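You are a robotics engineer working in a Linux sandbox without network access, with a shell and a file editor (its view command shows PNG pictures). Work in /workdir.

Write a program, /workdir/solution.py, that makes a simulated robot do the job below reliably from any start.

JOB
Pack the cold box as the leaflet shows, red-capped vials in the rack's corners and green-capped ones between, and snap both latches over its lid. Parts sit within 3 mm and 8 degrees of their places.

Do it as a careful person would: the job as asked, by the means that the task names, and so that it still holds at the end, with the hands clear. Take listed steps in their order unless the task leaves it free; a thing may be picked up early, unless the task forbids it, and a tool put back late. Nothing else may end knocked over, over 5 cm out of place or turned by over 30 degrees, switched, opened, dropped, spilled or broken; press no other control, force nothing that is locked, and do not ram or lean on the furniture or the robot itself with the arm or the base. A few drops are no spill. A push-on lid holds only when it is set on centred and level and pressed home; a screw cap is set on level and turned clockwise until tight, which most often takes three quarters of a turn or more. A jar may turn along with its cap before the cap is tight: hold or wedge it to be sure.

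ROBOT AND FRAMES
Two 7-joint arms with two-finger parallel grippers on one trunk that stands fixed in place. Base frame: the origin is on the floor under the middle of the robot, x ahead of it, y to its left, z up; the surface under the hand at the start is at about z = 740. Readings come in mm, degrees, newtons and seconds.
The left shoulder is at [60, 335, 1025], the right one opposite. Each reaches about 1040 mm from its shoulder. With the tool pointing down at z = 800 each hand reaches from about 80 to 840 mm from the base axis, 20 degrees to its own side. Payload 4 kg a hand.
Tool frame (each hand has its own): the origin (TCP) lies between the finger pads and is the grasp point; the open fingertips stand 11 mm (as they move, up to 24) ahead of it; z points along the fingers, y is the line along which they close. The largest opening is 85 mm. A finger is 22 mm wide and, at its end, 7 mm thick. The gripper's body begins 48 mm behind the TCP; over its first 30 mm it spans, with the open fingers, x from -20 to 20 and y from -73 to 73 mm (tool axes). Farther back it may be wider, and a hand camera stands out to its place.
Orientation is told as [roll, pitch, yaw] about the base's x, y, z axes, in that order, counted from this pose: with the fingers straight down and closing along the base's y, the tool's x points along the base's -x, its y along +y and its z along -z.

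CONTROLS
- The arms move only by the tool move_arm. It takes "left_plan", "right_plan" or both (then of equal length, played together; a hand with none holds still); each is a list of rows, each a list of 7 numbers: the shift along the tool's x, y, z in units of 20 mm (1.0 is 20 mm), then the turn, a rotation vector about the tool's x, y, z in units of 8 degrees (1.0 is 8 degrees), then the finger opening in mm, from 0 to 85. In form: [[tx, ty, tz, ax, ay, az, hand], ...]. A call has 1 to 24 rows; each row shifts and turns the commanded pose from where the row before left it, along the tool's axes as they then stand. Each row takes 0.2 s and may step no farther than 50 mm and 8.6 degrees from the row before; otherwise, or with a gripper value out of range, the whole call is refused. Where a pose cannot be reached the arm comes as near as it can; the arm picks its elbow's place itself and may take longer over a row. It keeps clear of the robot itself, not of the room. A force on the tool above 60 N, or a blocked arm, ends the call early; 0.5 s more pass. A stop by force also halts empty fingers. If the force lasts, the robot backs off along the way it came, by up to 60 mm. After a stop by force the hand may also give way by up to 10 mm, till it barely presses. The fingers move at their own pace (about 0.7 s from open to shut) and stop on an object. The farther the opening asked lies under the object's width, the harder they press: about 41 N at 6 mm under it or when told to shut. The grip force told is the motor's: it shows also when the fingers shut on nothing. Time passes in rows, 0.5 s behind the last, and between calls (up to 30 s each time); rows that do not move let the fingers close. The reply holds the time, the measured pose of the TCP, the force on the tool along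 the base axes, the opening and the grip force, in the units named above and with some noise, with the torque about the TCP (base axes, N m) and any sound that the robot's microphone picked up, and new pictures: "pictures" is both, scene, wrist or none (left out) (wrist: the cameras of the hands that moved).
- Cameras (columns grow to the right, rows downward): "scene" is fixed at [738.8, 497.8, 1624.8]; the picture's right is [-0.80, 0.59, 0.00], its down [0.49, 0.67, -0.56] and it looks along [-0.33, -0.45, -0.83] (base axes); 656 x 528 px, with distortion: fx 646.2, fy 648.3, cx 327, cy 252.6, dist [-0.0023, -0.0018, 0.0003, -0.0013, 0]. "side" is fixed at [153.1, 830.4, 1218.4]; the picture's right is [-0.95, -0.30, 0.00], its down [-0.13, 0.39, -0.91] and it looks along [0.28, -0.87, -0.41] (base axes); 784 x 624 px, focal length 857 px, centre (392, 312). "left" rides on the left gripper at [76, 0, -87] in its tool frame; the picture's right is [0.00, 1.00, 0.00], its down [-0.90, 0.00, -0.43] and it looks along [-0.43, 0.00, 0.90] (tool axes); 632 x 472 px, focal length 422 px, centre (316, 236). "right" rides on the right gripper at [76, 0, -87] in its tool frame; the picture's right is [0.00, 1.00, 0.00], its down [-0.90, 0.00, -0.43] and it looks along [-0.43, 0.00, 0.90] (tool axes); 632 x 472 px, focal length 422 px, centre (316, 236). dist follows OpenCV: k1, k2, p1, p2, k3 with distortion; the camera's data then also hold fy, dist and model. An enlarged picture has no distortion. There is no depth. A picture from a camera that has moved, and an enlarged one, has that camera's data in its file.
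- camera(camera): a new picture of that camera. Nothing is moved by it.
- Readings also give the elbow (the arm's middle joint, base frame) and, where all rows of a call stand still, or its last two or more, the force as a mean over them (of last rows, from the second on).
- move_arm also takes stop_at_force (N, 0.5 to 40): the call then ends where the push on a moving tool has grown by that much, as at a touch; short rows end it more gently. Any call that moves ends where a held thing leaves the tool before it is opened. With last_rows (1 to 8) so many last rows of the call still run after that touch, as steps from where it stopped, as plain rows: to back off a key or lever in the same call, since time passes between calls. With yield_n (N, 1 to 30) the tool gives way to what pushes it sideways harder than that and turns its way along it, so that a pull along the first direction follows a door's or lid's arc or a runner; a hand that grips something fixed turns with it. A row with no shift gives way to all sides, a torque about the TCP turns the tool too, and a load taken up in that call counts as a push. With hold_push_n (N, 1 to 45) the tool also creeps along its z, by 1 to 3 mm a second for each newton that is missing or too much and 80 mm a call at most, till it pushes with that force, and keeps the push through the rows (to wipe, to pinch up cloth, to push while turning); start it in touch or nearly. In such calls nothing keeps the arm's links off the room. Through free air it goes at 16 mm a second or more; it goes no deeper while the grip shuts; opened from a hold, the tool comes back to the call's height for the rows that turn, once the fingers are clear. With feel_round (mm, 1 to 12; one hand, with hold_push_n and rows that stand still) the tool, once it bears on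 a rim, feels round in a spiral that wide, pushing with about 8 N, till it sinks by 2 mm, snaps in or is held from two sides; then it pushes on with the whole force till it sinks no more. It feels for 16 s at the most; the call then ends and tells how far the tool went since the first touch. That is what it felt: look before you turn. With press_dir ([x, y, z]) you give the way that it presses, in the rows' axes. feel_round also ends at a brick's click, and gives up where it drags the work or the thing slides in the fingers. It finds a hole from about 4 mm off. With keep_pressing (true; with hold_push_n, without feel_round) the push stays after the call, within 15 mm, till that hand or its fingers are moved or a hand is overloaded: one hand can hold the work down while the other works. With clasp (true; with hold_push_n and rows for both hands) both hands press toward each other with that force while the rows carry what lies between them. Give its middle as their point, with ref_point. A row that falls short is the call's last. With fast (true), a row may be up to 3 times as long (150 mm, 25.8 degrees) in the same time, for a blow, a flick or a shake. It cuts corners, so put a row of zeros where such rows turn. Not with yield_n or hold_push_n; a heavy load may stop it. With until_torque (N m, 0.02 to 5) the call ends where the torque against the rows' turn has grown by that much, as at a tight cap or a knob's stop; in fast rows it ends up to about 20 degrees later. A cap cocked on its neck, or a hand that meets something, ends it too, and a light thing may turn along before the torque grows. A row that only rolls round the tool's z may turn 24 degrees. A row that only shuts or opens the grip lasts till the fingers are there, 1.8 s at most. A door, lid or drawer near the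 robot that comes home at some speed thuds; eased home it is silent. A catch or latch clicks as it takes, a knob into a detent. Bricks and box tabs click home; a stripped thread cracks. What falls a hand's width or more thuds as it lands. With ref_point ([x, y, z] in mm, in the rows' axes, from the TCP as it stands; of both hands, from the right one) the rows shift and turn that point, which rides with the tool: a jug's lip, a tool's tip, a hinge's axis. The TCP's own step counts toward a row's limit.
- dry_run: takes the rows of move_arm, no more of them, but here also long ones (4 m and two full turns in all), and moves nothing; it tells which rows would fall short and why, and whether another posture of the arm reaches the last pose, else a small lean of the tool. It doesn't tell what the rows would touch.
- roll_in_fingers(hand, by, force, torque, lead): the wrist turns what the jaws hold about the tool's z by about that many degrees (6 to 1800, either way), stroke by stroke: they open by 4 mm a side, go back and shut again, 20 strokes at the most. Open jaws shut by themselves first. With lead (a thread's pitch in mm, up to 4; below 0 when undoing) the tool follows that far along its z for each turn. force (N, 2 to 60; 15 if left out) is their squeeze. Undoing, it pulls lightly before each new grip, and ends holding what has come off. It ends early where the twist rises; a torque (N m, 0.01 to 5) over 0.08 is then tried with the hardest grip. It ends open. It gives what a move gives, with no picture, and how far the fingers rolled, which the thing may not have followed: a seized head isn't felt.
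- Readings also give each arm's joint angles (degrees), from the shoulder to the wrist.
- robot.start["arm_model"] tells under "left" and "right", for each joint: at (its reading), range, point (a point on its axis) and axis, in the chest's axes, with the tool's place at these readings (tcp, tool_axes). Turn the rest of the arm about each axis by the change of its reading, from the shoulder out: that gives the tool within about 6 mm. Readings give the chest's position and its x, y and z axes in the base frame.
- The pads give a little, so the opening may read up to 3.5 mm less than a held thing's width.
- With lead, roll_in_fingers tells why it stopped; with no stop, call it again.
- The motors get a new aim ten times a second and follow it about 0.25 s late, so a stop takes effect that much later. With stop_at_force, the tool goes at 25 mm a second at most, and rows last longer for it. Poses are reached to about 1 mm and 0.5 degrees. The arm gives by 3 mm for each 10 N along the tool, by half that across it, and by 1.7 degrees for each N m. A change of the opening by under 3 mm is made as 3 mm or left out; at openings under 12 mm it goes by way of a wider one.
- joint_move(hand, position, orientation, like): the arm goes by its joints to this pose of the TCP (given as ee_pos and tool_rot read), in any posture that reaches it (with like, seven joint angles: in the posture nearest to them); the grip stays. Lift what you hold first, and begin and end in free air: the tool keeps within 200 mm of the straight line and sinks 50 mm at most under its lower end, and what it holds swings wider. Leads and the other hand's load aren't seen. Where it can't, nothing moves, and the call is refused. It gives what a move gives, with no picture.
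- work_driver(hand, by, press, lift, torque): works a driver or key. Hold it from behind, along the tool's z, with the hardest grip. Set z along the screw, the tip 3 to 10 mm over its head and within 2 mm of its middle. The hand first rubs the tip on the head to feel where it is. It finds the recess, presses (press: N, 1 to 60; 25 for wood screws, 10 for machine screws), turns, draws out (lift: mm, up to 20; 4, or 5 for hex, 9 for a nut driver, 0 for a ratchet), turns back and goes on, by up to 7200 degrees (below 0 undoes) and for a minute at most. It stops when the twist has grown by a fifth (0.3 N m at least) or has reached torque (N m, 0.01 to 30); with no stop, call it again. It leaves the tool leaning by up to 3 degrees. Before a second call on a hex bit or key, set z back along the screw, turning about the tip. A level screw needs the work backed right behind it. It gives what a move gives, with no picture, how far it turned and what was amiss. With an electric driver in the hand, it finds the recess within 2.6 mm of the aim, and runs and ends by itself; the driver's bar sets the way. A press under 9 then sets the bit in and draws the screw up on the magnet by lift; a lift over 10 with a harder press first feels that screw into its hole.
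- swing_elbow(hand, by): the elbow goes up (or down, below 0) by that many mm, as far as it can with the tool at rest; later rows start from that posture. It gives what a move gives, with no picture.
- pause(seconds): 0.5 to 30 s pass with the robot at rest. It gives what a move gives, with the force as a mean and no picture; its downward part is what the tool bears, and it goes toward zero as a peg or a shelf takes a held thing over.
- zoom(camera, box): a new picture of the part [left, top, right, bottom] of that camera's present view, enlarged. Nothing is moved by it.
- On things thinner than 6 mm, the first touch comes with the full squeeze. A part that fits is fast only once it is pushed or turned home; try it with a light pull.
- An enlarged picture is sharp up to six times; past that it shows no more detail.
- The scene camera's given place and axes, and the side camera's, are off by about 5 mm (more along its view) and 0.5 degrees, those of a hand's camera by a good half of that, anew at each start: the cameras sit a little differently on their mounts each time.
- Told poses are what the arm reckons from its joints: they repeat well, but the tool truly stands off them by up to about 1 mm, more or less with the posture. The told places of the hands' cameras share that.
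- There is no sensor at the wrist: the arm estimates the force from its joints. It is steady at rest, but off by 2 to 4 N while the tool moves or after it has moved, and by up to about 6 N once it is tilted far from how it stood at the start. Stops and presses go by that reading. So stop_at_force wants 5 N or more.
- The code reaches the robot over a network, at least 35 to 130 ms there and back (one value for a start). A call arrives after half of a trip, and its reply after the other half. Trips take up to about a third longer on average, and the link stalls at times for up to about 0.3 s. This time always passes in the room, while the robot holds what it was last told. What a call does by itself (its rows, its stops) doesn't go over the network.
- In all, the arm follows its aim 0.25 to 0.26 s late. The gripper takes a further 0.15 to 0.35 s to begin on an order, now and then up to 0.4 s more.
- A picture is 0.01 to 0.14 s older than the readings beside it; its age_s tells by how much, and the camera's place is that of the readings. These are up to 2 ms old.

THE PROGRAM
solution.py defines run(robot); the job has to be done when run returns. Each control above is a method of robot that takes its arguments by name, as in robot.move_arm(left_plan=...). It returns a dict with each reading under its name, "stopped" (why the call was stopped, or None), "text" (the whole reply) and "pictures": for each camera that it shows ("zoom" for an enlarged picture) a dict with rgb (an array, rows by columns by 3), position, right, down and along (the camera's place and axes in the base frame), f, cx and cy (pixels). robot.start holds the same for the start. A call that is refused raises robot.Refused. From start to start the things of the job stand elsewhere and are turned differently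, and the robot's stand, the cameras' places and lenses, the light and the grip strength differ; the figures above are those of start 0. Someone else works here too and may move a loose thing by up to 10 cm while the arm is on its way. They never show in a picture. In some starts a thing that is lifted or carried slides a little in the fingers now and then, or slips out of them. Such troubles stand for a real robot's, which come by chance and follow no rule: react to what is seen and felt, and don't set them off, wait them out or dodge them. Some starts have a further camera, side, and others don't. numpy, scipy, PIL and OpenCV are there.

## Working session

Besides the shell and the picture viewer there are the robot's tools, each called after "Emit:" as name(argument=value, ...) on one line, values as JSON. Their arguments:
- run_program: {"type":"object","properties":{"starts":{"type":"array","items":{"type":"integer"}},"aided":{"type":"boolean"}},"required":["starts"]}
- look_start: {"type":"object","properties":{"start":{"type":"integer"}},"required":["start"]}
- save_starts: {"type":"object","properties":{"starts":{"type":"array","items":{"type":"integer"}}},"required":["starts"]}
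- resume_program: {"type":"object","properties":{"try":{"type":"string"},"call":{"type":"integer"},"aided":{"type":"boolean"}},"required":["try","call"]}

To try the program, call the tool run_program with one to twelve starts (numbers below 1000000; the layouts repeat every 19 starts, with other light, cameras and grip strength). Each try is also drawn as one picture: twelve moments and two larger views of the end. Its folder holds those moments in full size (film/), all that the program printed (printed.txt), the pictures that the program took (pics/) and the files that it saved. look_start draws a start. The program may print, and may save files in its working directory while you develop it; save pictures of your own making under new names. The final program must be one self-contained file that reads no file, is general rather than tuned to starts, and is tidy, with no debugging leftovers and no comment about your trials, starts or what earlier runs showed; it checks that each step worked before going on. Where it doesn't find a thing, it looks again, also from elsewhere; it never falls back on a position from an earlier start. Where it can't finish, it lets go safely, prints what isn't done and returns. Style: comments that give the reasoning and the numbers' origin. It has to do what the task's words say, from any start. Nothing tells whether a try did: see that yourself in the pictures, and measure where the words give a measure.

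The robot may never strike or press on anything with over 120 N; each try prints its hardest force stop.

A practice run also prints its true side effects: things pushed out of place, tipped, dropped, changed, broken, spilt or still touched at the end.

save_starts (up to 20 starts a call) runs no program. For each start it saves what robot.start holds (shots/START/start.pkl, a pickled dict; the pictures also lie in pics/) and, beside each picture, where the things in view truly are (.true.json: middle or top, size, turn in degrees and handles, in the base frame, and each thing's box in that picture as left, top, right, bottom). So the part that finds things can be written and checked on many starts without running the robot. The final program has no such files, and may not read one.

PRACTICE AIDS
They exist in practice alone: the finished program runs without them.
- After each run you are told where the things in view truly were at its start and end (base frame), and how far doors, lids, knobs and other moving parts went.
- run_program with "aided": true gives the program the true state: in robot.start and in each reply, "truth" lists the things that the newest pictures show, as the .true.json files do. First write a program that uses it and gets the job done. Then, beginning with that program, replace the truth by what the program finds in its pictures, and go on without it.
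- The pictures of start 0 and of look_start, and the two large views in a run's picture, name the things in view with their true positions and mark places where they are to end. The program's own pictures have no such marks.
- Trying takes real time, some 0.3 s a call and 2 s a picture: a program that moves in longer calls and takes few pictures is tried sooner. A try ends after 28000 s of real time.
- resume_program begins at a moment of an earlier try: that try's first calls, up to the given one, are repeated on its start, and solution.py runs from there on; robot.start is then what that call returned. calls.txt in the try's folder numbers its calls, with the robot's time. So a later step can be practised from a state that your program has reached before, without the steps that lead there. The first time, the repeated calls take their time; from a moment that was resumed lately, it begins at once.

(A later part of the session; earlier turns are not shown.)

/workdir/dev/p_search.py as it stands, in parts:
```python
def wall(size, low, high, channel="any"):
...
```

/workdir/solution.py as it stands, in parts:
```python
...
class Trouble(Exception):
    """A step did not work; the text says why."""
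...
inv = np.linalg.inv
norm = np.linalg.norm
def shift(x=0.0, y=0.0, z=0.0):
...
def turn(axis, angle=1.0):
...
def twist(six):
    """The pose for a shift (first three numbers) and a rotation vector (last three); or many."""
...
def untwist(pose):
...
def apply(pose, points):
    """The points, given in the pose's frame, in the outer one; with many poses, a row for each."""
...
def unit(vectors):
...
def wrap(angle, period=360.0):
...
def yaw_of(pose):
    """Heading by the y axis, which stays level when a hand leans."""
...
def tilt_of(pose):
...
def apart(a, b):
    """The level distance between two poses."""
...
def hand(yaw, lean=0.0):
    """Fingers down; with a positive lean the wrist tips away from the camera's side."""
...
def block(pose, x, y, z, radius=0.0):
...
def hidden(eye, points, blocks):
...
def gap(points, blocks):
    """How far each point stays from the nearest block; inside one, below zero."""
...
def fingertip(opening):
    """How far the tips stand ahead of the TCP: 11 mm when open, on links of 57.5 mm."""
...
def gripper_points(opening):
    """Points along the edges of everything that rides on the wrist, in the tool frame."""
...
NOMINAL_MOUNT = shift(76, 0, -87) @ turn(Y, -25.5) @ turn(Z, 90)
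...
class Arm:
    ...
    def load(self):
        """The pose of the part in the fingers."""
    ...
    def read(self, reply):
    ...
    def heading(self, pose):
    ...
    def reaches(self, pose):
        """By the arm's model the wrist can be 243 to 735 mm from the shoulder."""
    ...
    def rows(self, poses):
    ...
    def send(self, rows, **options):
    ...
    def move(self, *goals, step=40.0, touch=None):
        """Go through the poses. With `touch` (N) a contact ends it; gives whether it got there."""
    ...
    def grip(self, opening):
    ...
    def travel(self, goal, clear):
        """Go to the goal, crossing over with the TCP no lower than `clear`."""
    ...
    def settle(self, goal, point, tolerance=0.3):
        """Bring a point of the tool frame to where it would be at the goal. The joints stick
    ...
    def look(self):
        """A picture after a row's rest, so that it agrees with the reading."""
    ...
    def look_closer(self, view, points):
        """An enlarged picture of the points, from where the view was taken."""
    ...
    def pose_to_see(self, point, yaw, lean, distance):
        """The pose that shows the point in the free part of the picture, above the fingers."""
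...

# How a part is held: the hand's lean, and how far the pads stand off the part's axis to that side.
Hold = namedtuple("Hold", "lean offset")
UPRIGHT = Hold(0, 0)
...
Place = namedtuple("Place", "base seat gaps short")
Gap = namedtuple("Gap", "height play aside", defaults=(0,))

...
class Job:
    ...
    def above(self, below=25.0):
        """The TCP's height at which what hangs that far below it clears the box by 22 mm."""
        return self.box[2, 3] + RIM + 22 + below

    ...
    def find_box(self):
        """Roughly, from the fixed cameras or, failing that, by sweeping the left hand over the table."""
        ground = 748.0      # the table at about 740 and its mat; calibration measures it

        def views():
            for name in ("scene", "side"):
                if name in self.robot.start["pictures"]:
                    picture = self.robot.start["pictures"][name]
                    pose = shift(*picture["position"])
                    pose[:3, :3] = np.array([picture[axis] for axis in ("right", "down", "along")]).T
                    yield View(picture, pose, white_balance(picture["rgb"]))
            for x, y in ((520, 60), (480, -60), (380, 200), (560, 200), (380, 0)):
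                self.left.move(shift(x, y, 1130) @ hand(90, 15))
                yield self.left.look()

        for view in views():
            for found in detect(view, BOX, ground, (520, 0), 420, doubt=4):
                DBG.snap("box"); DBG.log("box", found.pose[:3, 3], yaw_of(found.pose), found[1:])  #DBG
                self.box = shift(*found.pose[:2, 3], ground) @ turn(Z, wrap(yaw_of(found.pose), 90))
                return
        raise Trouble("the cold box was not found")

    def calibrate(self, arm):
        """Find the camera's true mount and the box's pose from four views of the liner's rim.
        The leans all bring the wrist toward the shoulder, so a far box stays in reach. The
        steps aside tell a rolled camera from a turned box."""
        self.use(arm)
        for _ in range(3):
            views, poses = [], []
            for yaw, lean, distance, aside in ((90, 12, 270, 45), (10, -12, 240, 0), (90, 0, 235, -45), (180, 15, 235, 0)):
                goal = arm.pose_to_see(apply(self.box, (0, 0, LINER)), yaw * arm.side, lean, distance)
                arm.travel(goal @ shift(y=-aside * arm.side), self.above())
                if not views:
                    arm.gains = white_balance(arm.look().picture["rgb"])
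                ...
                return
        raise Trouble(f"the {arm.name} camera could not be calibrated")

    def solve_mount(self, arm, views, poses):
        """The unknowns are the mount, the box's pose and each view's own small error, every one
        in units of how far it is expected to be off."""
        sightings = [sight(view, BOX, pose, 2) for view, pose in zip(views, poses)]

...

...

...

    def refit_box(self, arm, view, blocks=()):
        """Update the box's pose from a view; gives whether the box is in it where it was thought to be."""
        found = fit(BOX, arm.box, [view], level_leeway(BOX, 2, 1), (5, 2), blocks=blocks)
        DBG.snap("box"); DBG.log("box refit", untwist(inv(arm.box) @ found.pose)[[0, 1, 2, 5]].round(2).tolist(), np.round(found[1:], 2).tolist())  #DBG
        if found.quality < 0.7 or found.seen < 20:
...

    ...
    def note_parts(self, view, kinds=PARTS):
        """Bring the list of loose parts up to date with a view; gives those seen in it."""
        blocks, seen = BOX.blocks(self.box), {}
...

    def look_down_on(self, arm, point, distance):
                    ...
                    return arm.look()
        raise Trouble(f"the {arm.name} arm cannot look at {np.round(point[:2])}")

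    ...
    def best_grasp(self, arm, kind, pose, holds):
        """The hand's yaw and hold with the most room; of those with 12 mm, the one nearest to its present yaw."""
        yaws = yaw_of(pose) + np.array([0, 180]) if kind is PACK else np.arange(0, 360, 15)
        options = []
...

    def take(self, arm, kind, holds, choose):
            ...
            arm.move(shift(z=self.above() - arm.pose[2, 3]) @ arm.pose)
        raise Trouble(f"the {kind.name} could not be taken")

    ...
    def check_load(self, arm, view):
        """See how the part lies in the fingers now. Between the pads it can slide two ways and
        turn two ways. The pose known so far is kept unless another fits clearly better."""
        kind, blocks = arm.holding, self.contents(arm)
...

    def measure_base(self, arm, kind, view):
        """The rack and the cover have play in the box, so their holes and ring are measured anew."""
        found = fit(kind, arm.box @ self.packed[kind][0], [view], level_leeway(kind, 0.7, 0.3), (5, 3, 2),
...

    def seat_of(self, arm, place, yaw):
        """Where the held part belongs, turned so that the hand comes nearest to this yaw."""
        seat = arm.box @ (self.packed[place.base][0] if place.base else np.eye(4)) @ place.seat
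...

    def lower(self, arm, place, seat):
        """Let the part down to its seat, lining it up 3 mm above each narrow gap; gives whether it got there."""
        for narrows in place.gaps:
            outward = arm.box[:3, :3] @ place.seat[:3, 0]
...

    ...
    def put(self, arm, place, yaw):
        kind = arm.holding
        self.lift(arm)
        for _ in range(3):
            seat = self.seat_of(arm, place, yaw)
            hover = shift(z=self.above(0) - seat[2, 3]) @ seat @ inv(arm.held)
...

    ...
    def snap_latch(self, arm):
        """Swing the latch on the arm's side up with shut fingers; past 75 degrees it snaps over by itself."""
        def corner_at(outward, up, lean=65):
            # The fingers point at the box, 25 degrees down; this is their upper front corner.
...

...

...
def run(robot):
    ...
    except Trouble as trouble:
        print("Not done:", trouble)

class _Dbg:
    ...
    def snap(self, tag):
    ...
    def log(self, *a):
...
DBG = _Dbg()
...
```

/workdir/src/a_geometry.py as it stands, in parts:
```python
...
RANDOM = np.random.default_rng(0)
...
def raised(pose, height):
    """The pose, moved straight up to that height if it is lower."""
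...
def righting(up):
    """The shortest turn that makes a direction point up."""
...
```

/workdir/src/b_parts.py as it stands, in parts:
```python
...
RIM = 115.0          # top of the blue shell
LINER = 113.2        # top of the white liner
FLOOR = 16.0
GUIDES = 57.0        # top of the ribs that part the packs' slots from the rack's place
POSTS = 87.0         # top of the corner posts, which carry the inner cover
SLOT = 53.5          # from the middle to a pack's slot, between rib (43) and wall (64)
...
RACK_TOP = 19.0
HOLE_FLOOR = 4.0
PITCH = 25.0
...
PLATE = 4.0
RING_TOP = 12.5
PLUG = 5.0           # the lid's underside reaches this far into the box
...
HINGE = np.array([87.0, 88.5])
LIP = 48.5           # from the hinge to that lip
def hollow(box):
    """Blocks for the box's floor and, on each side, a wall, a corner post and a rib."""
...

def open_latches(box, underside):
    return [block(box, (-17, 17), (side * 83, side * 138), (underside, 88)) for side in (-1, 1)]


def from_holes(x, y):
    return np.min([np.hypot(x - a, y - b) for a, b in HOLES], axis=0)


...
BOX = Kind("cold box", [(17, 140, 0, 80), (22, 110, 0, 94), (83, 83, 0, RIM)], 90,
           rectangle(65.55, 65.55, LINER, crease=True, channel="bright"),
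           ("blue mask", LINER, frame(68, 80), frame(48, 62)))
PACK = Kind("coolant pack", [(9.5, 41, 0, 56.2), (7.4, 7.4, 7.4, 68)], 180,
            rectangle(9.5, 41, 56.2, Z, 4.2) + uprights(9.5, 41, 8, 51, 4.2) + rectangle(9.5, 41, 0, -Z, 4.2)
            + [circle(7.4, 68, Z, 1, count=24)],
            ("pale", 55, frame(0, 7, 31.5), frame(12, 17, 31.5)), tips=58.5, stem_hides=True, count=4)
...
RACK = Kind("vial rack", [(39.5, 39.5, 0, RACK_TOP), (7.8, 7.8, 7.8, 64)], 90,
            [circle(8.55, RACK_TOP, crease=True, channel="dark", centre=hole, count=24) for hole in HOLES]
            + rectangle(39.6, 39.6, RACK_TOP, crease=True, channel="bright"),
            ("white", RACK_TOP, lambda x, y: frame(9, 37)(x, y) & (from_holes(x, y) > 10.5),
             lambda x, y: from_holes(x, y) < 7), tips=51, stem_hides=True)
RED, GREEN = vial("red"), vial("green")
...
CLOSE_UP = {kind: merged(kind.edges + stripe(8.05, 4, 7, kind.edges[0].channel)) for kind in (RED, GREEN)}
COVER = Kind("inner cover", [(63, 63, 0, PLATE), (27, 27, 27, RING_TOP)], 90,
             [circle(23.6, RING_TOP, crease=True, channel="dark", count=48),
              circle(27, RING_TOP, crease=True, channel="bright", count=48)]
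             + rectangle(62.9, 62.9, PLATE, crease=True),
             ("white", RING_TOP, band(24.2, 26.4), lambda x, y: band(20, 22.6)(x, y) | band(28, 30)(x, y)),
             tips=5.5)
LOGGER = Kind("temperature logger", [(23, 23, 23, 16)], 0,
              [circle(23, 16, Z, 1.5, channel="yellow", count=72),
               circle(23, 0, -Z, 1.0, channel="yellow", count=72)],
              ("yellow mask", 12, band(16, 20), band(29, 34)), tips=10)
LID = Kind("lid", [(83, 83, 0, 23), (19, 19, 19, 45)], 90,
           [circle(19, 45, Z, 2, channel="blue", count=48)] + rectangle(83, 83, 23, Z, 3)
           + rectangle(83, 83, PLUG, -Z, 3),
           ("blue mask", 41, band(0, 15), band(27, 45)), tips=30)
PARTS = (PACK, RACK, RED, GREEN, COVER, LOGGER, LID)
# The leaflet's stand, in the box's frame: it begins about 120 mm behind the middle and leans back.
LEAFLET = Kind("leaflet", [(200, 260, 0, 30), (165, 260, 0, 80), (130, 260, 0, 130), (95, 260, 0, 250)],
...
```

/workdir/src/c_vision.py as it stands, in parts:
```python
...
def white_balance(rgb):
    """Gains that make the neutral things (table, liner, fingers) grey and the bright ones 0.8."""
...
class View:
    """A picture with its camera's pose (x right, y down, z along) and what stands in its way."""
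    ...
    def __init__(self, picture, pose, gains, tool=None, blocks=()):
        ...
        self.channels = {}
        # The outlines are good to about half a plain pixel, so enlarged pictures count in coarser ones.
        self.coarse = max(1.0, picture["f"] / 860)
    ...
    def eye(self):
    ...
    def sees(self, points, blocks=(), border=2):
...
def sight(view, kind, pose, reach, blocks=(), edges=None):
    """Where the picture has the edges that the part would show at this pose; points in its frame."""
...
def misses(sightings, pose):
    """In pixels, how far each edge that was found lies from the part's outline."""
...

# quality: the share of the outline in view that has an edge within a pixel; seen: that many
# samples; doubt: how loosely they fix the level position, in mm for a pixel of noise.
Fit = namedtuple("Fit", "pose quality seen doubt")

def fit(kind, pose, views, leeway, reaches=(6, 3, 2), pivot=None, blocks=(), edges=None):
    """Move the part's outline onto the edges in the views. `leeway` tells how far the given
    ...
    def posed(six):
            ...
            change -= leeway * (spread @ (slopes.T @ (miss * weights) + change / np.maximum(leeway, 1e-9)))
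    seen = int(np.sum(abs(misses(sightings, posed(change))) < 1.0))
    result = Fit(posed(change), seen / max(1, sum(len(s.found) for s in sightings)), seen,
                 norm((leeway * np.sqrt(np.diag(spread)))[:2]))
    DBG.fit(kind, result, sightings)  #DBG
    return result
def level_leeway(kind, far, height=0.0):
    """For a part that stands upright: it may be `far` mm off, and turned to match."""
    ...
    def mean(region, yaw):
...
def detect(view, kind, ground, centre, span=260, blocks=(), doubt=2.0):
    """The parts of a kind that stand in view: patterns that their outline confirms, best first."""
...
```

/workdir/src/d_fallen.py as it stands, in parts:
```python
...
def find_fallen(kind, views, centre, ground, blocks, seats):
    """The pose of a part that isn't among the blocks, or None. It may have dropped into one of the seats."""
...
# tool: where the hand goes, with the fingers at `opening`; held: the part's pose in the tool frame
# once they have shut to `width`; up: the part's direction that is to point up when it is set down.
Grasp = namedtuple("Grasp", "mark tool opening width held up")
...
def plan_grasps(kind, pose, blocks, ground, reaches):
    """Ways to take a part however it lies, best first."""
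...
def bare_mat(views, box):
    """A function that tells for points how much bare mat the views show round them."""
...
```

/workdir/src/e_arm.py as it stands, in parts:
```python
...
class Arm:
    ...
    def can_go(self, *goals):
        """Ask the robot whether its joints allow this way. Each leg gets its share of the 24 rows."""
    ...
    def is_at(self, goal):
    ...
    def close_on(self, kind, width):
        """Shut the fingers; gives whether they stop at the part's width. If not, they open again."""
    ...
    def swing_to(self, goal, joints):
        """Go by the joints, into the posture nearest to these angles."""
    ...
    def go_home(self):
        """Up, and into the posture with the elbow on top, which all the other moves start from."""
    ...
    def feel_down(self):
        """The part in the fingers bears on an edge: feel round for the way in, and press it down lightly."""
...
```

```bash
cd /workdir && python3 - <<'EOF'
p='/workdir/src/b_parts.py'; s=open(p).read()
old=s[s.index("def open_latches"):s.index("def from_holes")]
s=s.replace(old,'''def open_latches(box, underside):
    return [block(box, (-half, half), (side * 83, side * reach), (underside, top))
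            for half, reach, _, top in BOX.solids[:2] for side in (-1, 1)]


''')
old=s[s.index("# The leaflet's stand"):]
s=s.replace(old,'''

def surroundings(box):
    """The leaflet's stand, which begins 120 mm behind the box's middle and leans back, and the
    wall on the right, with 75 mm to spare."""
    return [block(box, (front, 530), (-260, 260), (0, top)) for front, top in ((130, 30), (165, 80), (200, 130), (235, 250))
            ] + [block(box, (-600, 600), (-900, -470), (0, 900))]
''')
open(p,'w').write(s)
EOF
cat > src/f_job.py <<'EOF'

# ---------------------------------------------------------------- where the parts go

# How a part is held: the hand's lean, and how far the pads stand off the part's axis to that side.
Hold = namedtuple("Hold", "lean offset")
UPRIGHT = Hold(0, 0)
# Where a part's way down narrows: the height above its seat, the play to each side there, and
# how far to keep outward.
Gap = namedtuple("Gap", "height play aside", defaults=(0,))


class Place:
    """arm:   the arm that fills it, the one on whose side such parts stand
    base:  the place of the part that carries it (None: the box); seat: its pose on that
    short: how far above the seat the part is let go
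    hold:  how the hand leans toward the box's middle, to stay off the wall
    """

    def __init__(self, kind, arm, base, seat, gaps, short, hold=UPRIGHT):
        self.kind, self.arm, self.base, self.seat = kind, arm, base, seat
        self.gaps, self.short, self.hold = gaps, short, hold
        self.filled = False

    def on(self, box):
        return (self.base.on(box) if self.base else box) @ self.seat

    def outward(self, box):
        return box[:3, :3] @ unit(self.seat[:3, 3] * (1, 1, 0))

    def holds(self, box):
        """The ways to hold the part that the wrist allows here, each with the hand's yaw."""
        if self.hold is UPRIGHT:
            return {UPRIGHT: 90 * self.arm.side}
        yaw = math.degrees(math.atan2(*self.outward(box)[1::-1]))
        ways = {self.hold: yaw + 180, Hold(-self.hold.lean, -self.hold.offset): yaw}
        return {hold: yaw for hold, yaw in ways.items() if 25 < (yaw - self.arm.heading(box)) % 360 < 335}

    def has(self, box, pose):
        """Whether a part at this pose sits here. Heights are seen less well than level positions."""
        return apart(pose, self.on(box)) < 3 and abs(pose[2, 3] - self.on(box)[2, 3]) < 4 and tilt_of(pose) < 8


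def leaflet(left, right):
    """The places, in the leaflet's order."""
    # A pack keeps off the wall at the rim; past the ribs it keeps to it, since the wall can only guide.
    slot = Gap(RIM - FLOOR, 2.5, -2), Gap(POSTS - FLOOR, 1.2, -0.3), Gap(GUIDES - FLOOR, 0.9, 0.2)
    packs = [Place(PACK, left, None, turn(Z, yaw) @ shift(SLOT, 0, FLOOR), slot, 0, Hold(8, 4)) for yaw in (90, 0, 180, 270)]
    rack = Place(RACK, left, None, shift(z=FLOOR), (Gap(PACK.height, 3), Gap(GUIDES - FLOOR, 0.8)), 0)
    # A vial is let go 10 mm into its hole, before the fingers come down on the packs.
    vials = [Place(kind, arm, rack, shift(i * PITCH, j * PITCH, HOLE_FLOOR), [Gap(RACK_TOP - HOLE_FLOOR, 0.5)], 5, hold)
             for kind, arm, hold, holes in ((RED, right, Hold(15, 5), ((1, 1), (-1, 1), (-1, -1), (1, -1))),
                                            (GREEN, left, Hold(8, 0), ((1, 0), (0, 1), (-1, 0), (0, -1))))
             for i, j in holes]
    cover = Place(COVER, left, None, shift(z=POSTS), [Gap(RIM - POSTS, 1)], -0.5)
    logger = Place(LOGGER, right, cover, shift(z=PLATE), [Gap(RING_TOP - PLATE, 0.5)], -0.5)
    lid = Place(LID, right, None, shift(z=RIM - PLUG), [Gap(PLUG, 0.8)], -1)
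    return [*packs, rack, *vials, cover, logger, lid]


def grasp_pose(kind, pose, yaw, hold):
    return (shift(*pose[:3, 3]) @ turn(Z, yaw) @ shift(hold.offset, 0, kind.tips) @ hand(0, hold.lean)
            @ shift(z=-fingertip(kind.width)))


def squared(pose, ground):
    """A pose found for the box, with its x away from the robot."""
    return shift(*pose[:2, 3], ground) @ turn(Z, wrap(yaw_of(pose), 90))


# ---------------------------------------------------------------- the job

class Job:
    def __init__(self, robot):
        self.robot = robot
        self.left, self.right = self.arms = Arm(robot, "left"), Arm(robot, "right")
        self.active = self.left
        self.places = leaflet(self.left, self.right)
        self.unlatched = [self.right, self.left]
        self.box = None
        self.fixed = []                                # blocks for the room
        self.loose = {kind: [] for kind in PARTS}      # where the parts on the mat were last seen
        self.overview = []                             # the latest views of the whole mat
        self.setbacks = 0                              # since the last step that worked

    def open_places(self, kind=None):
        return [place for place in self.places if not place.filled and kind in (None, place.kind)]

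    def contents(self, arm, margin=1.0, but=None):
        """Blocks for the box and what is packed in it."""
        return hollow(arm.box) + [part for place in self.places if place.filled and place is not but
                                  for part in place.kind.blocks(place.on(arm.box), margin)]

    def obstacles(self, arm, latches_from=0.0, but=None):
        """Blocks for everything known. For a hand that comes from above, the latches reach down to the mat."""
        return (self.contents(arm, 0) + open_latches(arm.box, latches_from) + self.fixed
                + [part for kind in PARTS for pose in self.loose[kind] if pose is not but for part in kind.blocks(pose, 0)])

    def above(self, below=25.0):
        """The TCP's height at which what hangs that far below it clears the box by 22 mm."""
        return self.box[2, 3] + RIM + 22 + below

    def park(self, arm):
        """Off to the arm's own side, out of the other's way."""
        goal = shift(np.clip(self.box[0, 3] - 70, 380, 520), self.box[1, 3] + 330 * arm.side, 1060) @ hand(90 * arm.side)
        if not arm.is_at(goal):
            arm.travel(goal, self.above())

    def use(self, arm):
        self.park(self.right if arm is self.left else self.left)
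        self.active = arm
        return arm

    def look_at(self, arm, point, distance, yaws, leans):
        """A view of the point, in the first of these ways that the arm can take; None if in none.
        After a setback the hand is turned a little differently, so that it doesn't see the same again."""
        for lean in leans:
            for yaw in yaws + RANDOM.uniform(-20, 20, len(yaws)) * (self.setbacks > 0):
                goal = pose_to_see(point, yaw, lean, distance)
                if arm.reaches(goal) and gap(apply(goal, gripper_points(85)), self.fixed).min() > 10:
                    arm.order = 85.0
                    arm.travel(goal, self.above())
                    return arm.look()
        return None

    def look_down_on(self, arm, point, distance):
        """A view from straight above the point, or as nearly so as the arm can."""
        view = self.look_at(arm, point, distance, arm.side * np.array([90, 45, 135, 0, 180]), (15, 5, -5, -15))
        if view is None:
            raise Trouble(f"the {arm.name} arm cannot look at {np.round(point[:2])}")
        return view

    def look_round(self, arm, point):
        """Views of the point from three sides, each about 20 degrees off the vertical."""
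        views = [self.look_at(arm, point, 290, arm.heading(shift(*point)) + arm.side * (yaw + np.array([0, -30, 30])), (3, -8, 15))
                 for yaw in (60, 160, 260)]
        return [view for view in views if view]

    # ------------------------------------------------------------ finding the box

    def find_box(self):
        """Roughly, from the fixed cameras or, failing that, by sweeping the left hand over the table."""
        ground = 748.0      # the table at about 740 and its mat; calibration measures it

        def views():
            for name in ("scene", "side"):
                if name in self.robot.start["pictures"]:
                    picture = self.robot.camera(camera=name)["pictures"][name]
                    DBG.calls += 1  #DBG
                    pose = shift(*picture["position"])
                    pose[:3, :3] = np.array([picture[axis] for axis in ("right", "down", "along")]).T
                    yield View(picture, pose, white_balance(picture["rgb"]))
            for x, y in ((520, 60), (480, -60), (380, 200), (560, 200), (380, 0)):
                self.left.move(shift(x, y, 1130) @ hand(90, 15))
                yield self.left.look()

        for view in views():
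            for found in detect(view, BOX, ground, (520, 0), 420, doubt=4):
                DBG.snap("box"); DBG.log("box", found.pose[:3, 3], yaw_of(found.pose), found[1:])  #DBG
                self.box = squared(found.pose, ground)
                self.fixed = self.fixed or surroundings(self.box)
                return
        raise Trouble("the cold box was not found")

    def calibrate(self, arm):
        """Find the camera's true mount and the box's pose from four views of the liner's rim.
        The leans all bring the wrist toward the shoulder, so a far box stays in reach. The
        steps aside tell a rolled camera from a turned box."""
        self.use(arm)
        for _ in range(3):
            views, poses = [], []
            for yaw, lean, distance, aside in ((90, 12, 270, 45), (10, -12, 240, 0), (90, 0, 235, -45), (180, 15, 235, 0)):
                goal = pose_to_see(apply(self.box, (0, 0, LINER)), yaw * arm.side, lean, distance)
                arm.travel(goal @ shift(y=-aside * arm.side), self.above())
                if not views:
                    arm.gains = white_balance(arm.look().picture["rgb"])
                view = arm.look()
                DBG.keep("cal", view)  #DBG
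                for found in detect(view, BOX, self.box[2, 3], self.box[:2, 3]):
                    self.box = squared(found.pose, self.box[2, 3])
                    views.append(view)
                    poses.append(fit(BOX, squared(found.pose, found.pose[2, 3]), [view], (3, 3, 3, 1, 1, 1), (2,)).pose)
            if len(views) == 4 and self.solve_mount(arm, views, poses):
                return
        raise Trouble(f"the {arm.name} camera could not be calibrated")

    def solve_mount(self, arm, views, poses):
        """The unknowns are the mount, the box's pose and each view's own small error, every one
        in units of how far it is expected to be off."""
        sightings = [sight(view, BOX, pose, 2) for view, pose in zip(views, poses)]

        def solution(p):
            return (NOMINAL_MOUNT @ twist(p[:6] * (3, 3, 3, 0.3, 0.3, 0.3)),
                    self.box @ shift(*(20 * p[6:9])) @ turn(Z, 5 * p[9]))

        def residuals(p):
            mount, box = solution(p)
            for view, error in zip(views, p[10:].reshape(-1, 6)):
                view.pose = view.tool @ twist(error * (0.25, 0.25, 0.25, 0.05, 0.05, 0.05)) @ mount
            # An edge is found to 0.4 pixels; one that is much farther off is some other edge.
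            return np.r_[np.arcsinh(misses(sightings, box) / 0.4), p]

        solved = least_squares(residuals, np.zeros(10 + 6 * len(views)), method="lm", max_nfev=400)
        DBG.log("mount", arm.name, untwist(inv(NOMINAL_MOUNT) @ solution(solved.x)[0]).round(2).tolist(), "own", abs(solved.x[10:]).max().round(1), np.percentile(abs(solved.fun), [50, 90]).round(2).tolist(), solution(solved.x)[1][:3, 3], round(yaw_of(solution(solved.x)[1]), 2))  #DBG
        # Views that disagree mean that the box was moved between them.
        if abs(solved.x[10:]).max() > 5 or np.percentile(abs(solved.fun), 90) > 1.8:
            return False
        arm.mount, arm.box = solution(solved.x)
        self.box = arm.box
        return True

    def refit_box(self, arm, view, blocks=()):
        """Update the box's pose from a view; gives whether the box is in it where it was thought to be."""
        found = fit(BOX, arm.box, [view], level_leeway(BOX, 2, 1), (5, 2), blocks=blocks)
        DBG.snap("box"); DBG.log("box refit", untwist(inv(arm.box) @ found.pose)[[0, 1, 2, 5]].round(2).tolist(), np.round(found[1:], 2).tolist())  #DBG
        if found.quality < 0.7 or found.seen < 20:
            return False
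        arm.box = self.box = found.pose
        return True

    def follow_box(self, arm):
        """Measure the box anew, wherever it has been moved to; gives whether it could be seen."""
        for distance in (240, 390, 240):
            view = self.look_at(arm, apply(self.box, (0, 0, LINER)), distance, arm.side * np.array([90, 135]), (0, 15))
            if view and self.refit_box(arm, view):
                return True
            for found in detect(view, BOX, arm.box[2, 3], self.box[:2, 3]) if view else []:
                arm.box = self.box = squared(found.pose, arm.box[2, 3])
        return False

    # ------------------------------------------------------------ keeping count of the parts

    def note_parts(self, view):
        """Bring the list of loose parts up to date with a view; gives those seen in it."""
        blocks, seen = BOX.blocks(self.box), {}
        middle = view.eye + view.pose[:3, 2] * (self.box[2, 3] - view.eye[2]) / view.pose[2, 2]
        span = min(380, 0.9 * (view.eye[2] - self.box[2, 3]))
        for kind in PARTS:
            wanted = len(self.open_places(kind))
            seen[kind] = [f.pose for f in detect(view, kind, self.box[2, 3], middle, span, blocks)][:wanted] if wanted else []
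            # A part that this view doesn't show is still an obstacle, unless it has turned up elsewhere.
            rest = [pose for pose in self.loose[kind] if all(apart(pose, new) > 14 for new in seen[kind])]
            rest.sort(key=lambda pose: bool(view.sees(apply(pose, [(0, 0, kind.height)]), blocks, 20)[0]))
            self.loose[kind] = (seen[kind] + rest)[:wanted]
        return seen

    def forget(self, kind, pose):
        self.loose[kind] = [other for other in self.loose[kind] if apart(other, pose) > 14]

    def missing(self):
        return [kind for kind in PARTS if len(self.loose[kind]) < len(self.open_places(kind))]

    def take_stock(self):
        """Look the whole mat over afresh, then go after the parts that don't stand on it."""
        last = np.r_[self.active.pose[:2, 3], self.box[2, 3] + 30]
        self.loose, self.overview = {kind: [] for kind in PARTS}, []
        for arm in (self.right, self.left):
            self.follow_box(self.use(arm))
            for x, y in ((-120, 110), (-50, 290)):
                self.overview.append(self.look_down_on(arm, apply(self.box, (x, y * arm.side, 0)), 390))
                self.note_parts(self.overview[-1])
                DBG.keep("survey", self.overview[-1])  #DBG
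        DBG.log("survey", {k.name: [(*p[:3, 3].round().tolist(), round(yaw_of(p))) for p in v] for k, v in self.loose.items()})  #DBG
        # Begin under where the hand last was. The other points lie in the box and round it, a search's width apart.
        points = apply(self.box, [(0, 0, 30)] + [(x, y, 30) for x in (-150, 40) for y in (-330, -130, 130, 330)])
        points, tries = [last] + sorted(points, key=lambda point: norm(point - last)), dict.fromkeys(PARTS, 0)
        while points and any(tries[kind] < 8 for kind in self.missing()):
            point = points.pop(0)
            arm = self.arm_for(point, sum(tries.values()))
            views = self.look_round(arm, point)
            for view in views:
                self.note_parts(view)
            for kind in self.missing():
                pose = self.retrieve(arm, kind, views, point) if tries[kind] < 8 else None
                if pose is not None:
                    tries[kind] += 1
                    points[:0] = [np.r_[apply(pose, (0, 0, kind.height / 2))[:2], point[2]]]
                    break

    def arm_for(self, point, turn_number):
        """The arm on the point's side; over the box, the arms take turns."""
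        arms = [arm for arm in self.arms if apply(inv(self.box), point)[1] * arm.side > -70]
        return self.use(arms[turn_number % len(arms)])

    def retrieve(self, arm, kind, views, point, *likely):
        """Deal with a part that lies astray near the point; gives its new pose, or None if there is none."""
        for view in views: self.keep(arm, view, "stray", point=point, stray=kind.name)  #DBG
        seats = [place.on(arm.box) for place in self.open_places()]
        pose = find_fallen(kind, views, point, arm.box[2, 3], self.obstacles(arm, 50), [*seats, *likely])
        if pose is None:
            return None
        fit(kind, pose, views[-1:], np.zeros(6), (2,), edges=TUMBLES[kind].edges); DBG.snap("stray"); DBG.log("STRAY", kind.name, arm.name, apply(pose, (0, 0, kind.height / 2)), apply(inv(arm.box) @ pose, (0, 0, kind.height / 2)), round(tilt_of(pose)))  #DBG
        for place in self.open_places(kind):
            if place.has(arm.box, pose):
                place.filled = True
                return pose
        # Off the mat, a part lies 8 mm lower.
        blocks, ground = self.obstacles(arm), min(arm.box[2, 3], apply(pose, kind.body(7))[:, 2].min())
        room_at = bare_mat(self.overview, self.box)
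        for grasp in plan_grasps(kind, pose, blocks, ground, lambda tool: arm.reaches(tool) & arm.reaches(shift(z=170) @ tool))[:8]:
            clear = self.above(hang(kind, grasp.held))
            for berth in self.berths(arm, kind, grasp, blocks, room_at)[:4]:
                over, down = raised(grasp.tool, clear), berth @ inv(grasp.held)
                if arm.can_go(over, grasp.tool, over, raised(down, clear), down):
                    return berth if self.move_aside(arm, kind, grasp, berth) else pose
        return pose

    def berths(self, arm, kind, grasp, blocks, room_at):
        """Poses on bare mat in which the part can be set down, and taken again for packing; best first."""
        rest = righting(grasp.up)
        body = apply(rest, kind.body(7))
        rest = shift(*-np.r_[body[:, :2].mean(0), body[:, 2].min()]) @ rest
        spots = [(x, y, 0, 0, 0, 0) for x in range(-300, 100, 10) for y in range(-420, 500, 10)]
        spots = arm.box @ twist(spots)
        packer = self.open_places(kind)[0].arm
        spots = spots[(room_at(spots[:, :3, 3]) > 15) & np.all(
            [packer.reaches(shift(z=z) @ spots @ hand(90 * packer.side)) for z in (0, 200)], 0)]
        poses = np.vstack([spots @ turn(Z, yaw) @ rest for yaw in range(0, 360, 30)])
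        poses = poses[arm.reaches(poses @ inv(grasp.held)) & arm.reaches(shift(z=200) @ poses @ inv(grasp.held))]
        room = room_at(apply(poses, kind.body(7))).min(1)
        # More than 35 mm of room is of no use; then a short way and a small turn decide.
        marks = (np.minimum(room, 35) - norm(poses[:, :3, 3] - grasp.tool[:3, 3], axis=1) / 50
                 - abs(arm.yaw(poses @ inv(grasp.held)) - arm.yaw(grasp.tool)) / 30 + RANDOM.random(len(poses)))
        poses = poses[room > 3][np.argsort(-marks[room > 3])[:600]]
        around = np.vstack([apply(inv(grasp.held), gripper_points(grasp.width + 12)), kind.body(7)])
        DBG.log("berths", len(poses), room.max(initial=0))  #DBG
        return poses[gap(apply(poses, around), blocks).min(1) > 8][::5]

    def move_aside(self, arm, kind, grasp, berth):
        """Take a part with a planned grasp and set it down at the berth; gives whether the fingers got it."""
        DBG.log("aside", kind.name, "w", grasp.width, "open", round(grasp.opening), "up", grasp.up, "lean", round(180 - tilt_of(grasp.tool)), "to", apply(inv(arm.box), berth[:3, 3]), round(180 - tilt_of(berth @ inv(grasp.held))))  #DBG
        arm.order = grasp.opening
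        arm.travel(raised(grasp.tool, self.above()), self.above())
        if arm.move(shift(z=20) @ grasp.tool, step=5, touch=8):
            arm.settle(shift(z=20) @ grasp.tool, (0, 0, fingertip(grasp.width)), 0.5)
            arm.move(shift(z=grasp.tool[2, 3] - arm.pose[2, 3]) @ arm.pose, step=3, touch=8)
        DBG.log("down", untwist(inv(grasp.tool) @ arm.pose), arm.force); self.keep(arm, arm.look(), "aside")  #DBG
        if arm.pose[2, 3] > grasp.tool[2, 3] + 8 or not arm.close_on(kind, grasp.width):
            arm.move(raised(arm.pose, self.above()), step=15)
            return False
        arm.held = inv(arm.pose) @ grasp.tool @ grasp.held
        self.lift(arm)
        arm.berth = berth
        self.check_load(arm, arm.look(), TUMBLES[kind].edges)
        self.set_down(arm)
        return True

    def set_down(self, arm):
        """Put the held part down at its berth, by touch."""
        down, clear = arm.berth @ inv(arm.held), self.above(hang(arm.holding, arm.held))
        arm.travel(raised(down, clear), clear)
        if arm.move(shift(z=12) @ down, step=5, touch=8):
            arm.move(shift(z=-2) @ down, step=2, touch=7)
        DBG.log("set down", untwist(inv(arm.berth) @ arm.load), arm.force); self.keep(arm, arm.look(), "down")  #DBG
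        self.let_go(arm, 12)

    def let_go(self, arm, wider):
        arm.holding = None
        arm.grip(min(85, arm.width + wider))
        arm.move(shift(z=15) @ arm.pose, raised(shift(z=30) @ arm.pose, self.above()), step=25)

    def keep(self, arm, view, tag, **more):  #DBG
        DBG.keep(tag, view, kind=arm.holding and arm.holding.name, held=arm.held, box=arm.box, packed={k.name: [p.on(np.eye(4)) for p in self.places if p.filled and p.kind is k] for k in PARTS}, loose={k.name: v for k, v in self.loose.items()}, arm=arm.name, **more)  #DBG

    # ------------------------------------------------------------ taking a part

    def best_grasp(self, arm, kind, pose, holds):
        """The hand's yaw and hold with the most room; of those with 12 mm, the one nearest to its
        present yaw. None if the part is hemmed in or out of reach."""
        yaws = yaw_of(pose) + np.array([0, 180]) if kind is PACK else np.arange(0, 360, 15)
        ways = [(yaw, hold) for hold in holds for yaw in yaws]
        tools = np.array([grasp_pose(kind, pose, *way) for way in ways])
        room = gap(apply(tools, gripper_points(kind.width + 12)), self.obstacles(arm, but=pose)).min(1)
        top = apply(pose, [(0, 0, kind.height)])
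        in_sight = [not hidden(eye, top, BOX.blocks(self.box, 9))[0] for eye in (tools @ arm.mount)[:, :3, 3]]
        able = (room > 0) & in_sight & arm.reaches(tools) & arm.reaches(shift(z=130) @ tools)
        marks = np.minimum(room, 12) - abs(arm.yaw(tools) - arm.yaw(arm.pose)) / 60 - 100 * ~able
        DBG.room = room[marks.argmax()]  #DBG
        return ways[marks.argmax()] if able.any() else None

    def pick_up(self, arm, kind, pose, view, yaw, hold):
        """Close the fingers on the part that the view shows at this pose; gives whether they have it."""
        arm.order = kind.width + 12
        views, blocks = [view], BOX.blocks(self.box)
        # Someone may move it while the arm is on its way: look again from just above and from beside it.
        for rise in (kind.height - kind.tips + 22, 0):
            goal = shift(z=rise) @ grasp_pose(kind, pose, yaw, hold)
            if rise:
                arm.travel(goal, self.above())
            elif not arm.move(goal, step=5, touch=10):
                return False
            views.append(arm.look())
            found = fit(kind, pose, views[-1:], level_leeway(kind, 2), blocks=blocks)
            DBG.snap("pick"); DBG.log("pick", rise, found.pose[:3, 3], round(yaw_of(found.pose), 1), np.round(found[1:], 2).tolist())  #DBG
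            DBG.keep("pick", views[-1], kind=kind.name, item=found.pose)  #DBG
            if found.quality < 0.5 or apart(found.pose, pose) > 5:
                return False
            pose = fit(kind, found.pose, views, level_leeway(kind, 2, 3), (3, 2), blocks=blocks).pose
        arm.settle(grasp_pose(kind, pose, yaw, hold), (0, 0, fingertip(kind.width)), 0.7)
        if not arm.close_on(kind, kind.width):
            return False
        self.forget(kind, pose)
        # Shutting has brought the part to the middle between the pads; it still stands upright.
        held = inv(arm.pose) @ pose
        arm.held, arm.berth = shift(y=-apply(held, (0, 0, kind.tips + 3))[1]) @ held, pose
        found = fit(kind, arm.load, [arm.look()], level_leeway(kind, 1), (4, 2), blocks=blocks)
        DBG.snap("closed"); DBG.log("grasped", untwist(inv(arm.load) @ found.pose), np.round(found[1:], 2).tolist())  #DBG
        arm.held = inv(arm.pose) @ found.pose
        return True

    def take(self, arm, kind, holds):
        """Get a part of this kind into the fingers; gives the hold. The one nearest to the box
        goes first, so that it isn't carried over the others."""
        failed = []
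        for _ in range(7):
            known = sorted(self.loose[kind], key=lambda pose: apart(pose, self.box))
            if not known:
                raise Trouble(f"no {kind.name} stands within reach")
            handy = [pose for pose in known if sum(apart(pose, other) < 14 for other in failed) < 2
                     and self.best_grasp(arm, kind, pose, holds)]
            if handy:
                view = self.look_down_on(self.use(arm), handy[0][:3, 3], 270)
                DBG.keep("look", view, kind=kind.name)  #DBG
                seen = [pose for pose in self.note_parts(view)[kind] if apart(pose, handy[0]) < 60]
                if seen:
                    pose = min(seen, key=lambda pose: apart(pose, handy[0]))
                    way = self.best_grasp(arm, kind, pose, holds)
                    DBG.log("grasp", kind.name, pose[:3, 3], round(yaw_of(pose), 1), way and (round(way[0]), *way[1]), round(DBG.room, 1))  #DBG
                    if way and self.pick_up(arm, kind, pose, view, *way):
                        return way[1]
                    arm.move(raised(arm.pose, self.above()), step=25)
                    failed.append(pose)
                    continue
            else:
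                # Hemmed in, out of reach or not quite upright: bring it to a better spot first.
                point = apply(known[0], (0, 0, 30))
                helper = self.arm_for(point, 0)
                self.forget(kind, known[0])
                self.retrieve(helper, kind, self.look_round(helper, point), point, known[0])
                failed = []
            self.take_stock()
        raise Trouble(f"the {kind.name} could not be taken")

    def lift(self, arm):
        """Raise the held part above the box; one that lies under an open latch is drawn out first."""
        goals, side = [shift(z=12) @ arm.pose], apply(inv(arm.box), arm.load[:3, 3])[1]
        body, away = apply(arm.load, arm.holding.body(15)), arm.box[:3, 1] * np.sign(side)
        way = next(d for d in range(0, 200, 4) if abs(side) < 83 or gap(body + d * away, open_latches(arm.box, 0)).min() > 7)
        arm.move(*goals, *[shift(*(way * away)) @ goals[0]] * (way > 0), step=8)
        arm.berth = shift(*(way * away)) @ arm.berth
        arm.move(shift(z=self.above(0) - apply(arm.load, arm.holding.body(3))[:, 2].min()) @ arm.pose, step=25)

    # ------------------------------------------------------------ putting it in

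    def check_load(self, arm, view, edges=None):
        """See how the part lies in the fingers now. Between the pads it can slide two ways and
        turn two ways. The pose known so far is kept unless another explains clearly more edges."""
        kind = arm.holding
        if kind in CLOSE_UP:
            view = arm.look_closer(view, apply(arm.load, [(x, y, z) for x in (-18, 18) for y in (-18, 18) for z in (-4, 40)]))
            self.keep(arm, view, "zoom")  #DBG
        pads = arm.pose @ shift(z=fingertip(arm.width) - 4)
        upright = pads[:3, :3].T @ arm.load[:3, 2]
        pads = pads @ turn(Y, math.degrees(math.atan2(upright[0], upright[2])))
        leeway = (3, 0.4, 3, 0.5, 4, 4 if kind.period else 0)
        options = dict(pivot=pads, blocks=self.contents(arm), edges=edges or CLOSE_UP.get(kind))
        best = still = fit(kind, arm.load, [view], np.zeros(6), (2,), **options)
        for x, tip in ((0, 0), (-3, 0), (3, 0), (0, -7), (0, 7), (-3, -7), (3, 7), (3, -7), (-3, 7)):
            if best.quality > 0.85 and best.seen > 0.8 * still.shown:
                break
            found = fit(kind, pads @ shift(x) @ turn(Y, tip) @ inv(pads) @ arm.load, [view], leeway, (8, 4, 2), **options)
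            if found.quality > 0.6 and found.quality * found.seen > best.quality * best.seen * (1.25 if best is still else 1):
                best = found
                DBG.snap("slid")  #DBG
        if best is still: fit(kind, arm.load, [view], np.zeros(6), (2,), **options); DBG.snap("load")  #DBG
        DBG.log("load", round(still.quality, 2), still.shown, *([] if best is still else ["SLID", untwist(inv(arm.load) @ best.pose), np.round(best[1:], 2).tolist()]), arm.opening)  #DBG
        arm.held = inv(arm.pose) @ best.pose

    def measure_base(self, arm, base, view):
        """The rack and the cover have play in the box, so their holes and ring are measured anew."""
        found = fit(base.kind, base.on(arm.box), [view], level_leeway(base.kind, 0.7, 0.3), (5, 3, 2),
                    blocks=self.contents(arm, but=base) + arm.holding.blocks(arm.load),
                    edges=COVER.edges[:2] if base.kind is COVER else None)
        DBG.snap("base"); DBG.log("base", untwist(inv(arm.box) @ found.pose)[[0, 1, 2, 5]].round(2).tolist(), np.round(found[1:], 2).tolist())  #DBG
        if found.quality > 0.6:
            base.seat = inv(arm.box) @ found.pose

    def seat_of(self, arm, place, yaw):
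        """Where the held part belongs, turned so that the hand comes nearest to this yaw."""
        seat, period = place.on(arm.box), place.kind.period
        lacking = wrap(yaw - yaw_of(seat @ inv(arm.held)))
        return seat @ turn(Z, lacking - wrap(lacking, period) if period else lacking)

    def lower(self, arm, place, seat, feel):
        """Let the part down to its seat, lining it up 3 mm above each narrow gap; gives whether it
        got there. With `feel`, a part that lands on an edge feels round for the way in."""
        def lacking():
            return arm.load[2, 3] - seat[2, 3] - place.short

        for narrows in place.gaps:
            goal = shift(*(narrows.aside * place.outward(arm.box) + (narrows.height + 3) * Z)) @ seat @ inv(arm.held)
            if not arm.move(goal, step=5, touch=8):
                break
            arm.settle(goal, arm.held[:3, 3], narrows.play / 2)
        else:
            arm.move(shift(z=-lacking()) @ arm.pose, step=3, touch=7)
        DBG.log("lowered", untwist(inv(seat) @ arm.load), arm.force)  #DBG
        if feel and lacking() > 4:
            arm.feel_down()
            if lacking() < -1:
                arm.move(shift(z=-lacking()) @ arm.pose, step=3)
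            DBG.log("lowered", untwist(inv(seat) @ arm.load), arm.force)  #DBG
        return lacking() < 4

    def put(self, arm, place, yaw):
        """Carry the held part over its place, measure everything from there, and let it down."""
        self.lift(arm)
        for attempt in range(3):
            hover = raised(self.seat_of(arm, place, yaw), self.above(0)) @ inv(arm.held)
            arm.travel(hover, hover[2, 3])
            view = arm.look()
            self.keep(arm, view, "hover")  #DBG
            self.check_load(arm, view)
            if place.kind not in (COVER, LID) and not self.refit_box(arm, view, place.kind.blocks(arm.load)):
                raise Trouble("the box is not where it was")
            if place.base:
                self.measure_base(arm, place.base, view)
            if self.lower(arm, place, self.seat_of(arm, place, yaw), attempt > 0):
                # The fingers open only as far as the neighbours leave room.
                return self.let_go(arm, 4.5)
            self.keep(arm, arm.look(), "blocked")  #DBG
            arm.move(raised(arm.pose, hover[2, 3]), step=15)
        raise Trouble(f"the {place.kind.name} did not go in")

    def fill(self, place):
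        arm, kind = self.use(place.arm), place.kind
        # Cover and lid hide the box when they are over it, so it is measured before they are taken.
        if kind in (COVER, LID) and not self.follow_box(arm):
            raise Trouble("the box was not seen")
        holds = place.holds(self.box)
        self.put(arm, place, holds[self.take(arm, kind, holds)])
        view = arm.look()
        self.keep(arm, view, "placed")  #DBG
        found = fit(kind, place.on(arm.box), [view], level_leeway(kind, 1, 2), (5, 3, 2), blocks=self.contents(arm))
        DBG.snap("placed"); DBG.log("placed", untwist(inv(place.on(arm.box)) @ found.pose), np.round(found[1:], 2).tolist())  #DBG
        # Down in the box, half of a part's outline may be lost in shadow; an empty place has next to none.
        if found.quality < 0.35 or not place.has(arm.box, found.pose):
            raise Trouble(f"the {kind.name} does not sit in its place")
        place.filled = True

    # ------------------------------------------------------------ the latches

    def snap_latch(self, arm):
        """Swing the latch on the arm's side up with shut fingers; past 75 degrees it snaps over
        by itself. Gives whether it was heard to click."""
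        def corner_at(outward, up):
            # The fingers point at the box, 25 degrees down; this is their upper front corner.
            # They are rolled by 15 degrees to keep the last joint off its stop.
            return (arm.box @ shift(0, arm.side * outward, up) @ hand(90 * arm.side, 65) @ turn(Z, -15 * arm.side)
                    @ shift(-11, 0, -fingertip(0)))

        def toward(angle):
            return np.array([math.cos(math.radians(angle)), math.sin(math.radians(angle))])

        # The lip rides 10 mm behind that corner, on its own arc: pushed straight up it would jam.
        arc = [HINGE + LIP * toward(a) - 10 * toward(max(a, 25)) for a in np.linspace(-56, 84, 15)]
        lid = self.places[-1]
        self.park(self.use(arm))
        # In this posture the elbow stays high, and away from the wall.
        arm.swing_to(corner_at(152, 230), [0, 38, 22, 100, -68, 92, 128])
        arm.order, arm.heard = 0.0, []
        for _ in range(3):
            arm.move(corner_at(160, 165))
            view = arm.look()
            found = fit(LID, lid.on(arm.box), [view], level_leeway(LID, 3, 0.5), (8, 4, 2))
            DBG.snap("lid"); DBG.log("lid", untwist(inv(lid.on(arm.box)) @ found.pose), np.round(found[1:], 2).tolist()); self.keep(arm, view, "latch")  #DBG
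            if found.quality > 0.6:
                arm.box = self.box = found.pose @ inv(lid.seat)
            if arm.move(corner_at(152, 41), corner_at(105, 41), step=8, touch=15):
                arm.send(arm.rows([corner_at(*point) for point in arc]), stop_at_force=20)
                DBG.log("latch", apply(inv(arm.box) @ arm.pose, (11, 0, 24.5)), arm.force, arm.heard)  #DBG
            if any("click" in sound for sound in arm.heard):
                self.unlatched.remove(arm)
            _, _, up = apply(inv(arm.box) @ arm.pose, (11, 0, fingertip(0)))
            arm.move(corner_at(155, up), corner_at(155, 150), step=15)
            self.keep(arm, arm.look(), "latched")  #DBG
            if arm not in self.unlatched:
                break
        arm.go_home()

    # ------------------------------------------------------------ the whole

    def stand_back(self):
        """Put down what is still held, and lift the hands clear."""
        for arm in self.arms:
            if arm.holding:
                self.set_down(arm)
            if self.box is not None and arm.pose[2, 3] < self.above() - 2:
                arm.move(raised(arm.pose, self.above()), step=5, touch=15)

    def work(self):
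        """Do what is still to do. After a setback it starts over from what the cameras then show."""
        self.stand_back()
        if any(arm.box is None for arm in self.arms):
            for arm in self.arms:
                arm.go_home()
            self.find_box()
            for arm in self.arms:
                self.calibrate(arm)
        if self.open_places():
            self.take_stock()
        while self.open_places():
            self.fill(self.open_places()[0])
            self.setbacks = 0
        for arm in list(self.unlatched):
            self.snap_latch(arm)
        if self.unlatched:
            raise Trouble("a latch did not click")

    def give_up(self):
        try:
            self.stand_back()
            for arm in self.arms:
                arm.go_home()
        except (Trouble, self.robot.Refused) as trouble:
            print("Could not stand back:", trouble)
        undone = [place.kind.name for place in self.open_places()] + [arm.name + " latch" for arm in self.unlatched]
        print("Not done:", ", ".join(undone) or "clearing the hands")


def run(robot):
    job = Job(robot)
    while job.setbacks < 5:
        try:
            return job.work()
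        except (Trouble, robot.Refused) as trouble:
            job.setbacks += 1
            print("Setback:", trouble)
            DBG.log("SETBACK", trouble, job.active.pose[:3, 3], None if job.box is None else apply(inv(job.box), job.active.pose[:3, 3]))  #DBG
    job.give_up()
EOF
python3 - <<'EOF'
p='/workdir/src/c_vision.py'; s=open(p).read()
old=s[s.index("# quality: the share"):s.index("def fit(")]
s=s.replace(old,'''# shown: how many samples of the outline are in view; seen: how many of them have an edge within a
# pixel; quality: their share; doubt: how loosely they fix the level position, in mm for a pixel of noise.
Fit = namedtuple("Fit", "pose quality seen shown doubt")


''')
old=s[s.index("    seen = int(np.sum(abs(misses"):s.index("    DBG.fit(")]
s=s.replace(old,'''    seen, shown = np.sum(abs(misses(sightings, posed(change))) < 1.0), sum(len(s.found) for s in sightings)
    result = Fit(posed(change), seen / max(1, shown), seen, shown, norm((leeway * np.sqrt(np.diag(spread)))[:2]))
''')
open(p,'w').write(s)
p='/workdir/src/f_job.py'; s=open(p).read()
s=s.replace('''def squared(pose, ground):''','''def hang(kind, held):
    """How far a held part reaches from the TCP, whichever way the hand turns."""
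    return norm(apply(held, kind.body(3)), axis=1).max()


def squared(pose, ground):''')
s=s.replace('''        arm.held = inv(arm.pose) @ grasp.tool @ grasp.held
        self.lift(arm)
        arm.berth = berth
''','''        arm.held, arm.berth = inv(arm.pose) @ grasp.tool @ grasp.held, berth
        self.lift(arm)
''')
s=s.replace('''        arm.berth = shift(*(way * away)) @ arm.berth
        arm.move(shift(z=self.above(0) - apply(arm.load, arm.holding.body(3))[:, 2].min()) @ arm.pose, step=25)
''','''        arm.move(shift(z=self.above(0) - apply(arm.load, arm.holding.body(3))[:, 2].min()) @ arm.pose, step=25)
''')
s=s.replace('''        self.lift(arm)
        for attempt in range(3):''','''        self.lift(arm)
        arm.berth = shift(*(arm.load - arm.berth)[:2, 3]) @ arm.berth
        for attempt in range(3):''')
open(p,'w').write(s)
EOF
python3 build.py && python3 -c "import ast;ast.parse(open('/workdir/solution.py').read())"; python3 -m pyflakes solution.py 2>&1 | head; python3 --version
```

```text
python3.13: No module named pyflakes
Python 3.13.15
```

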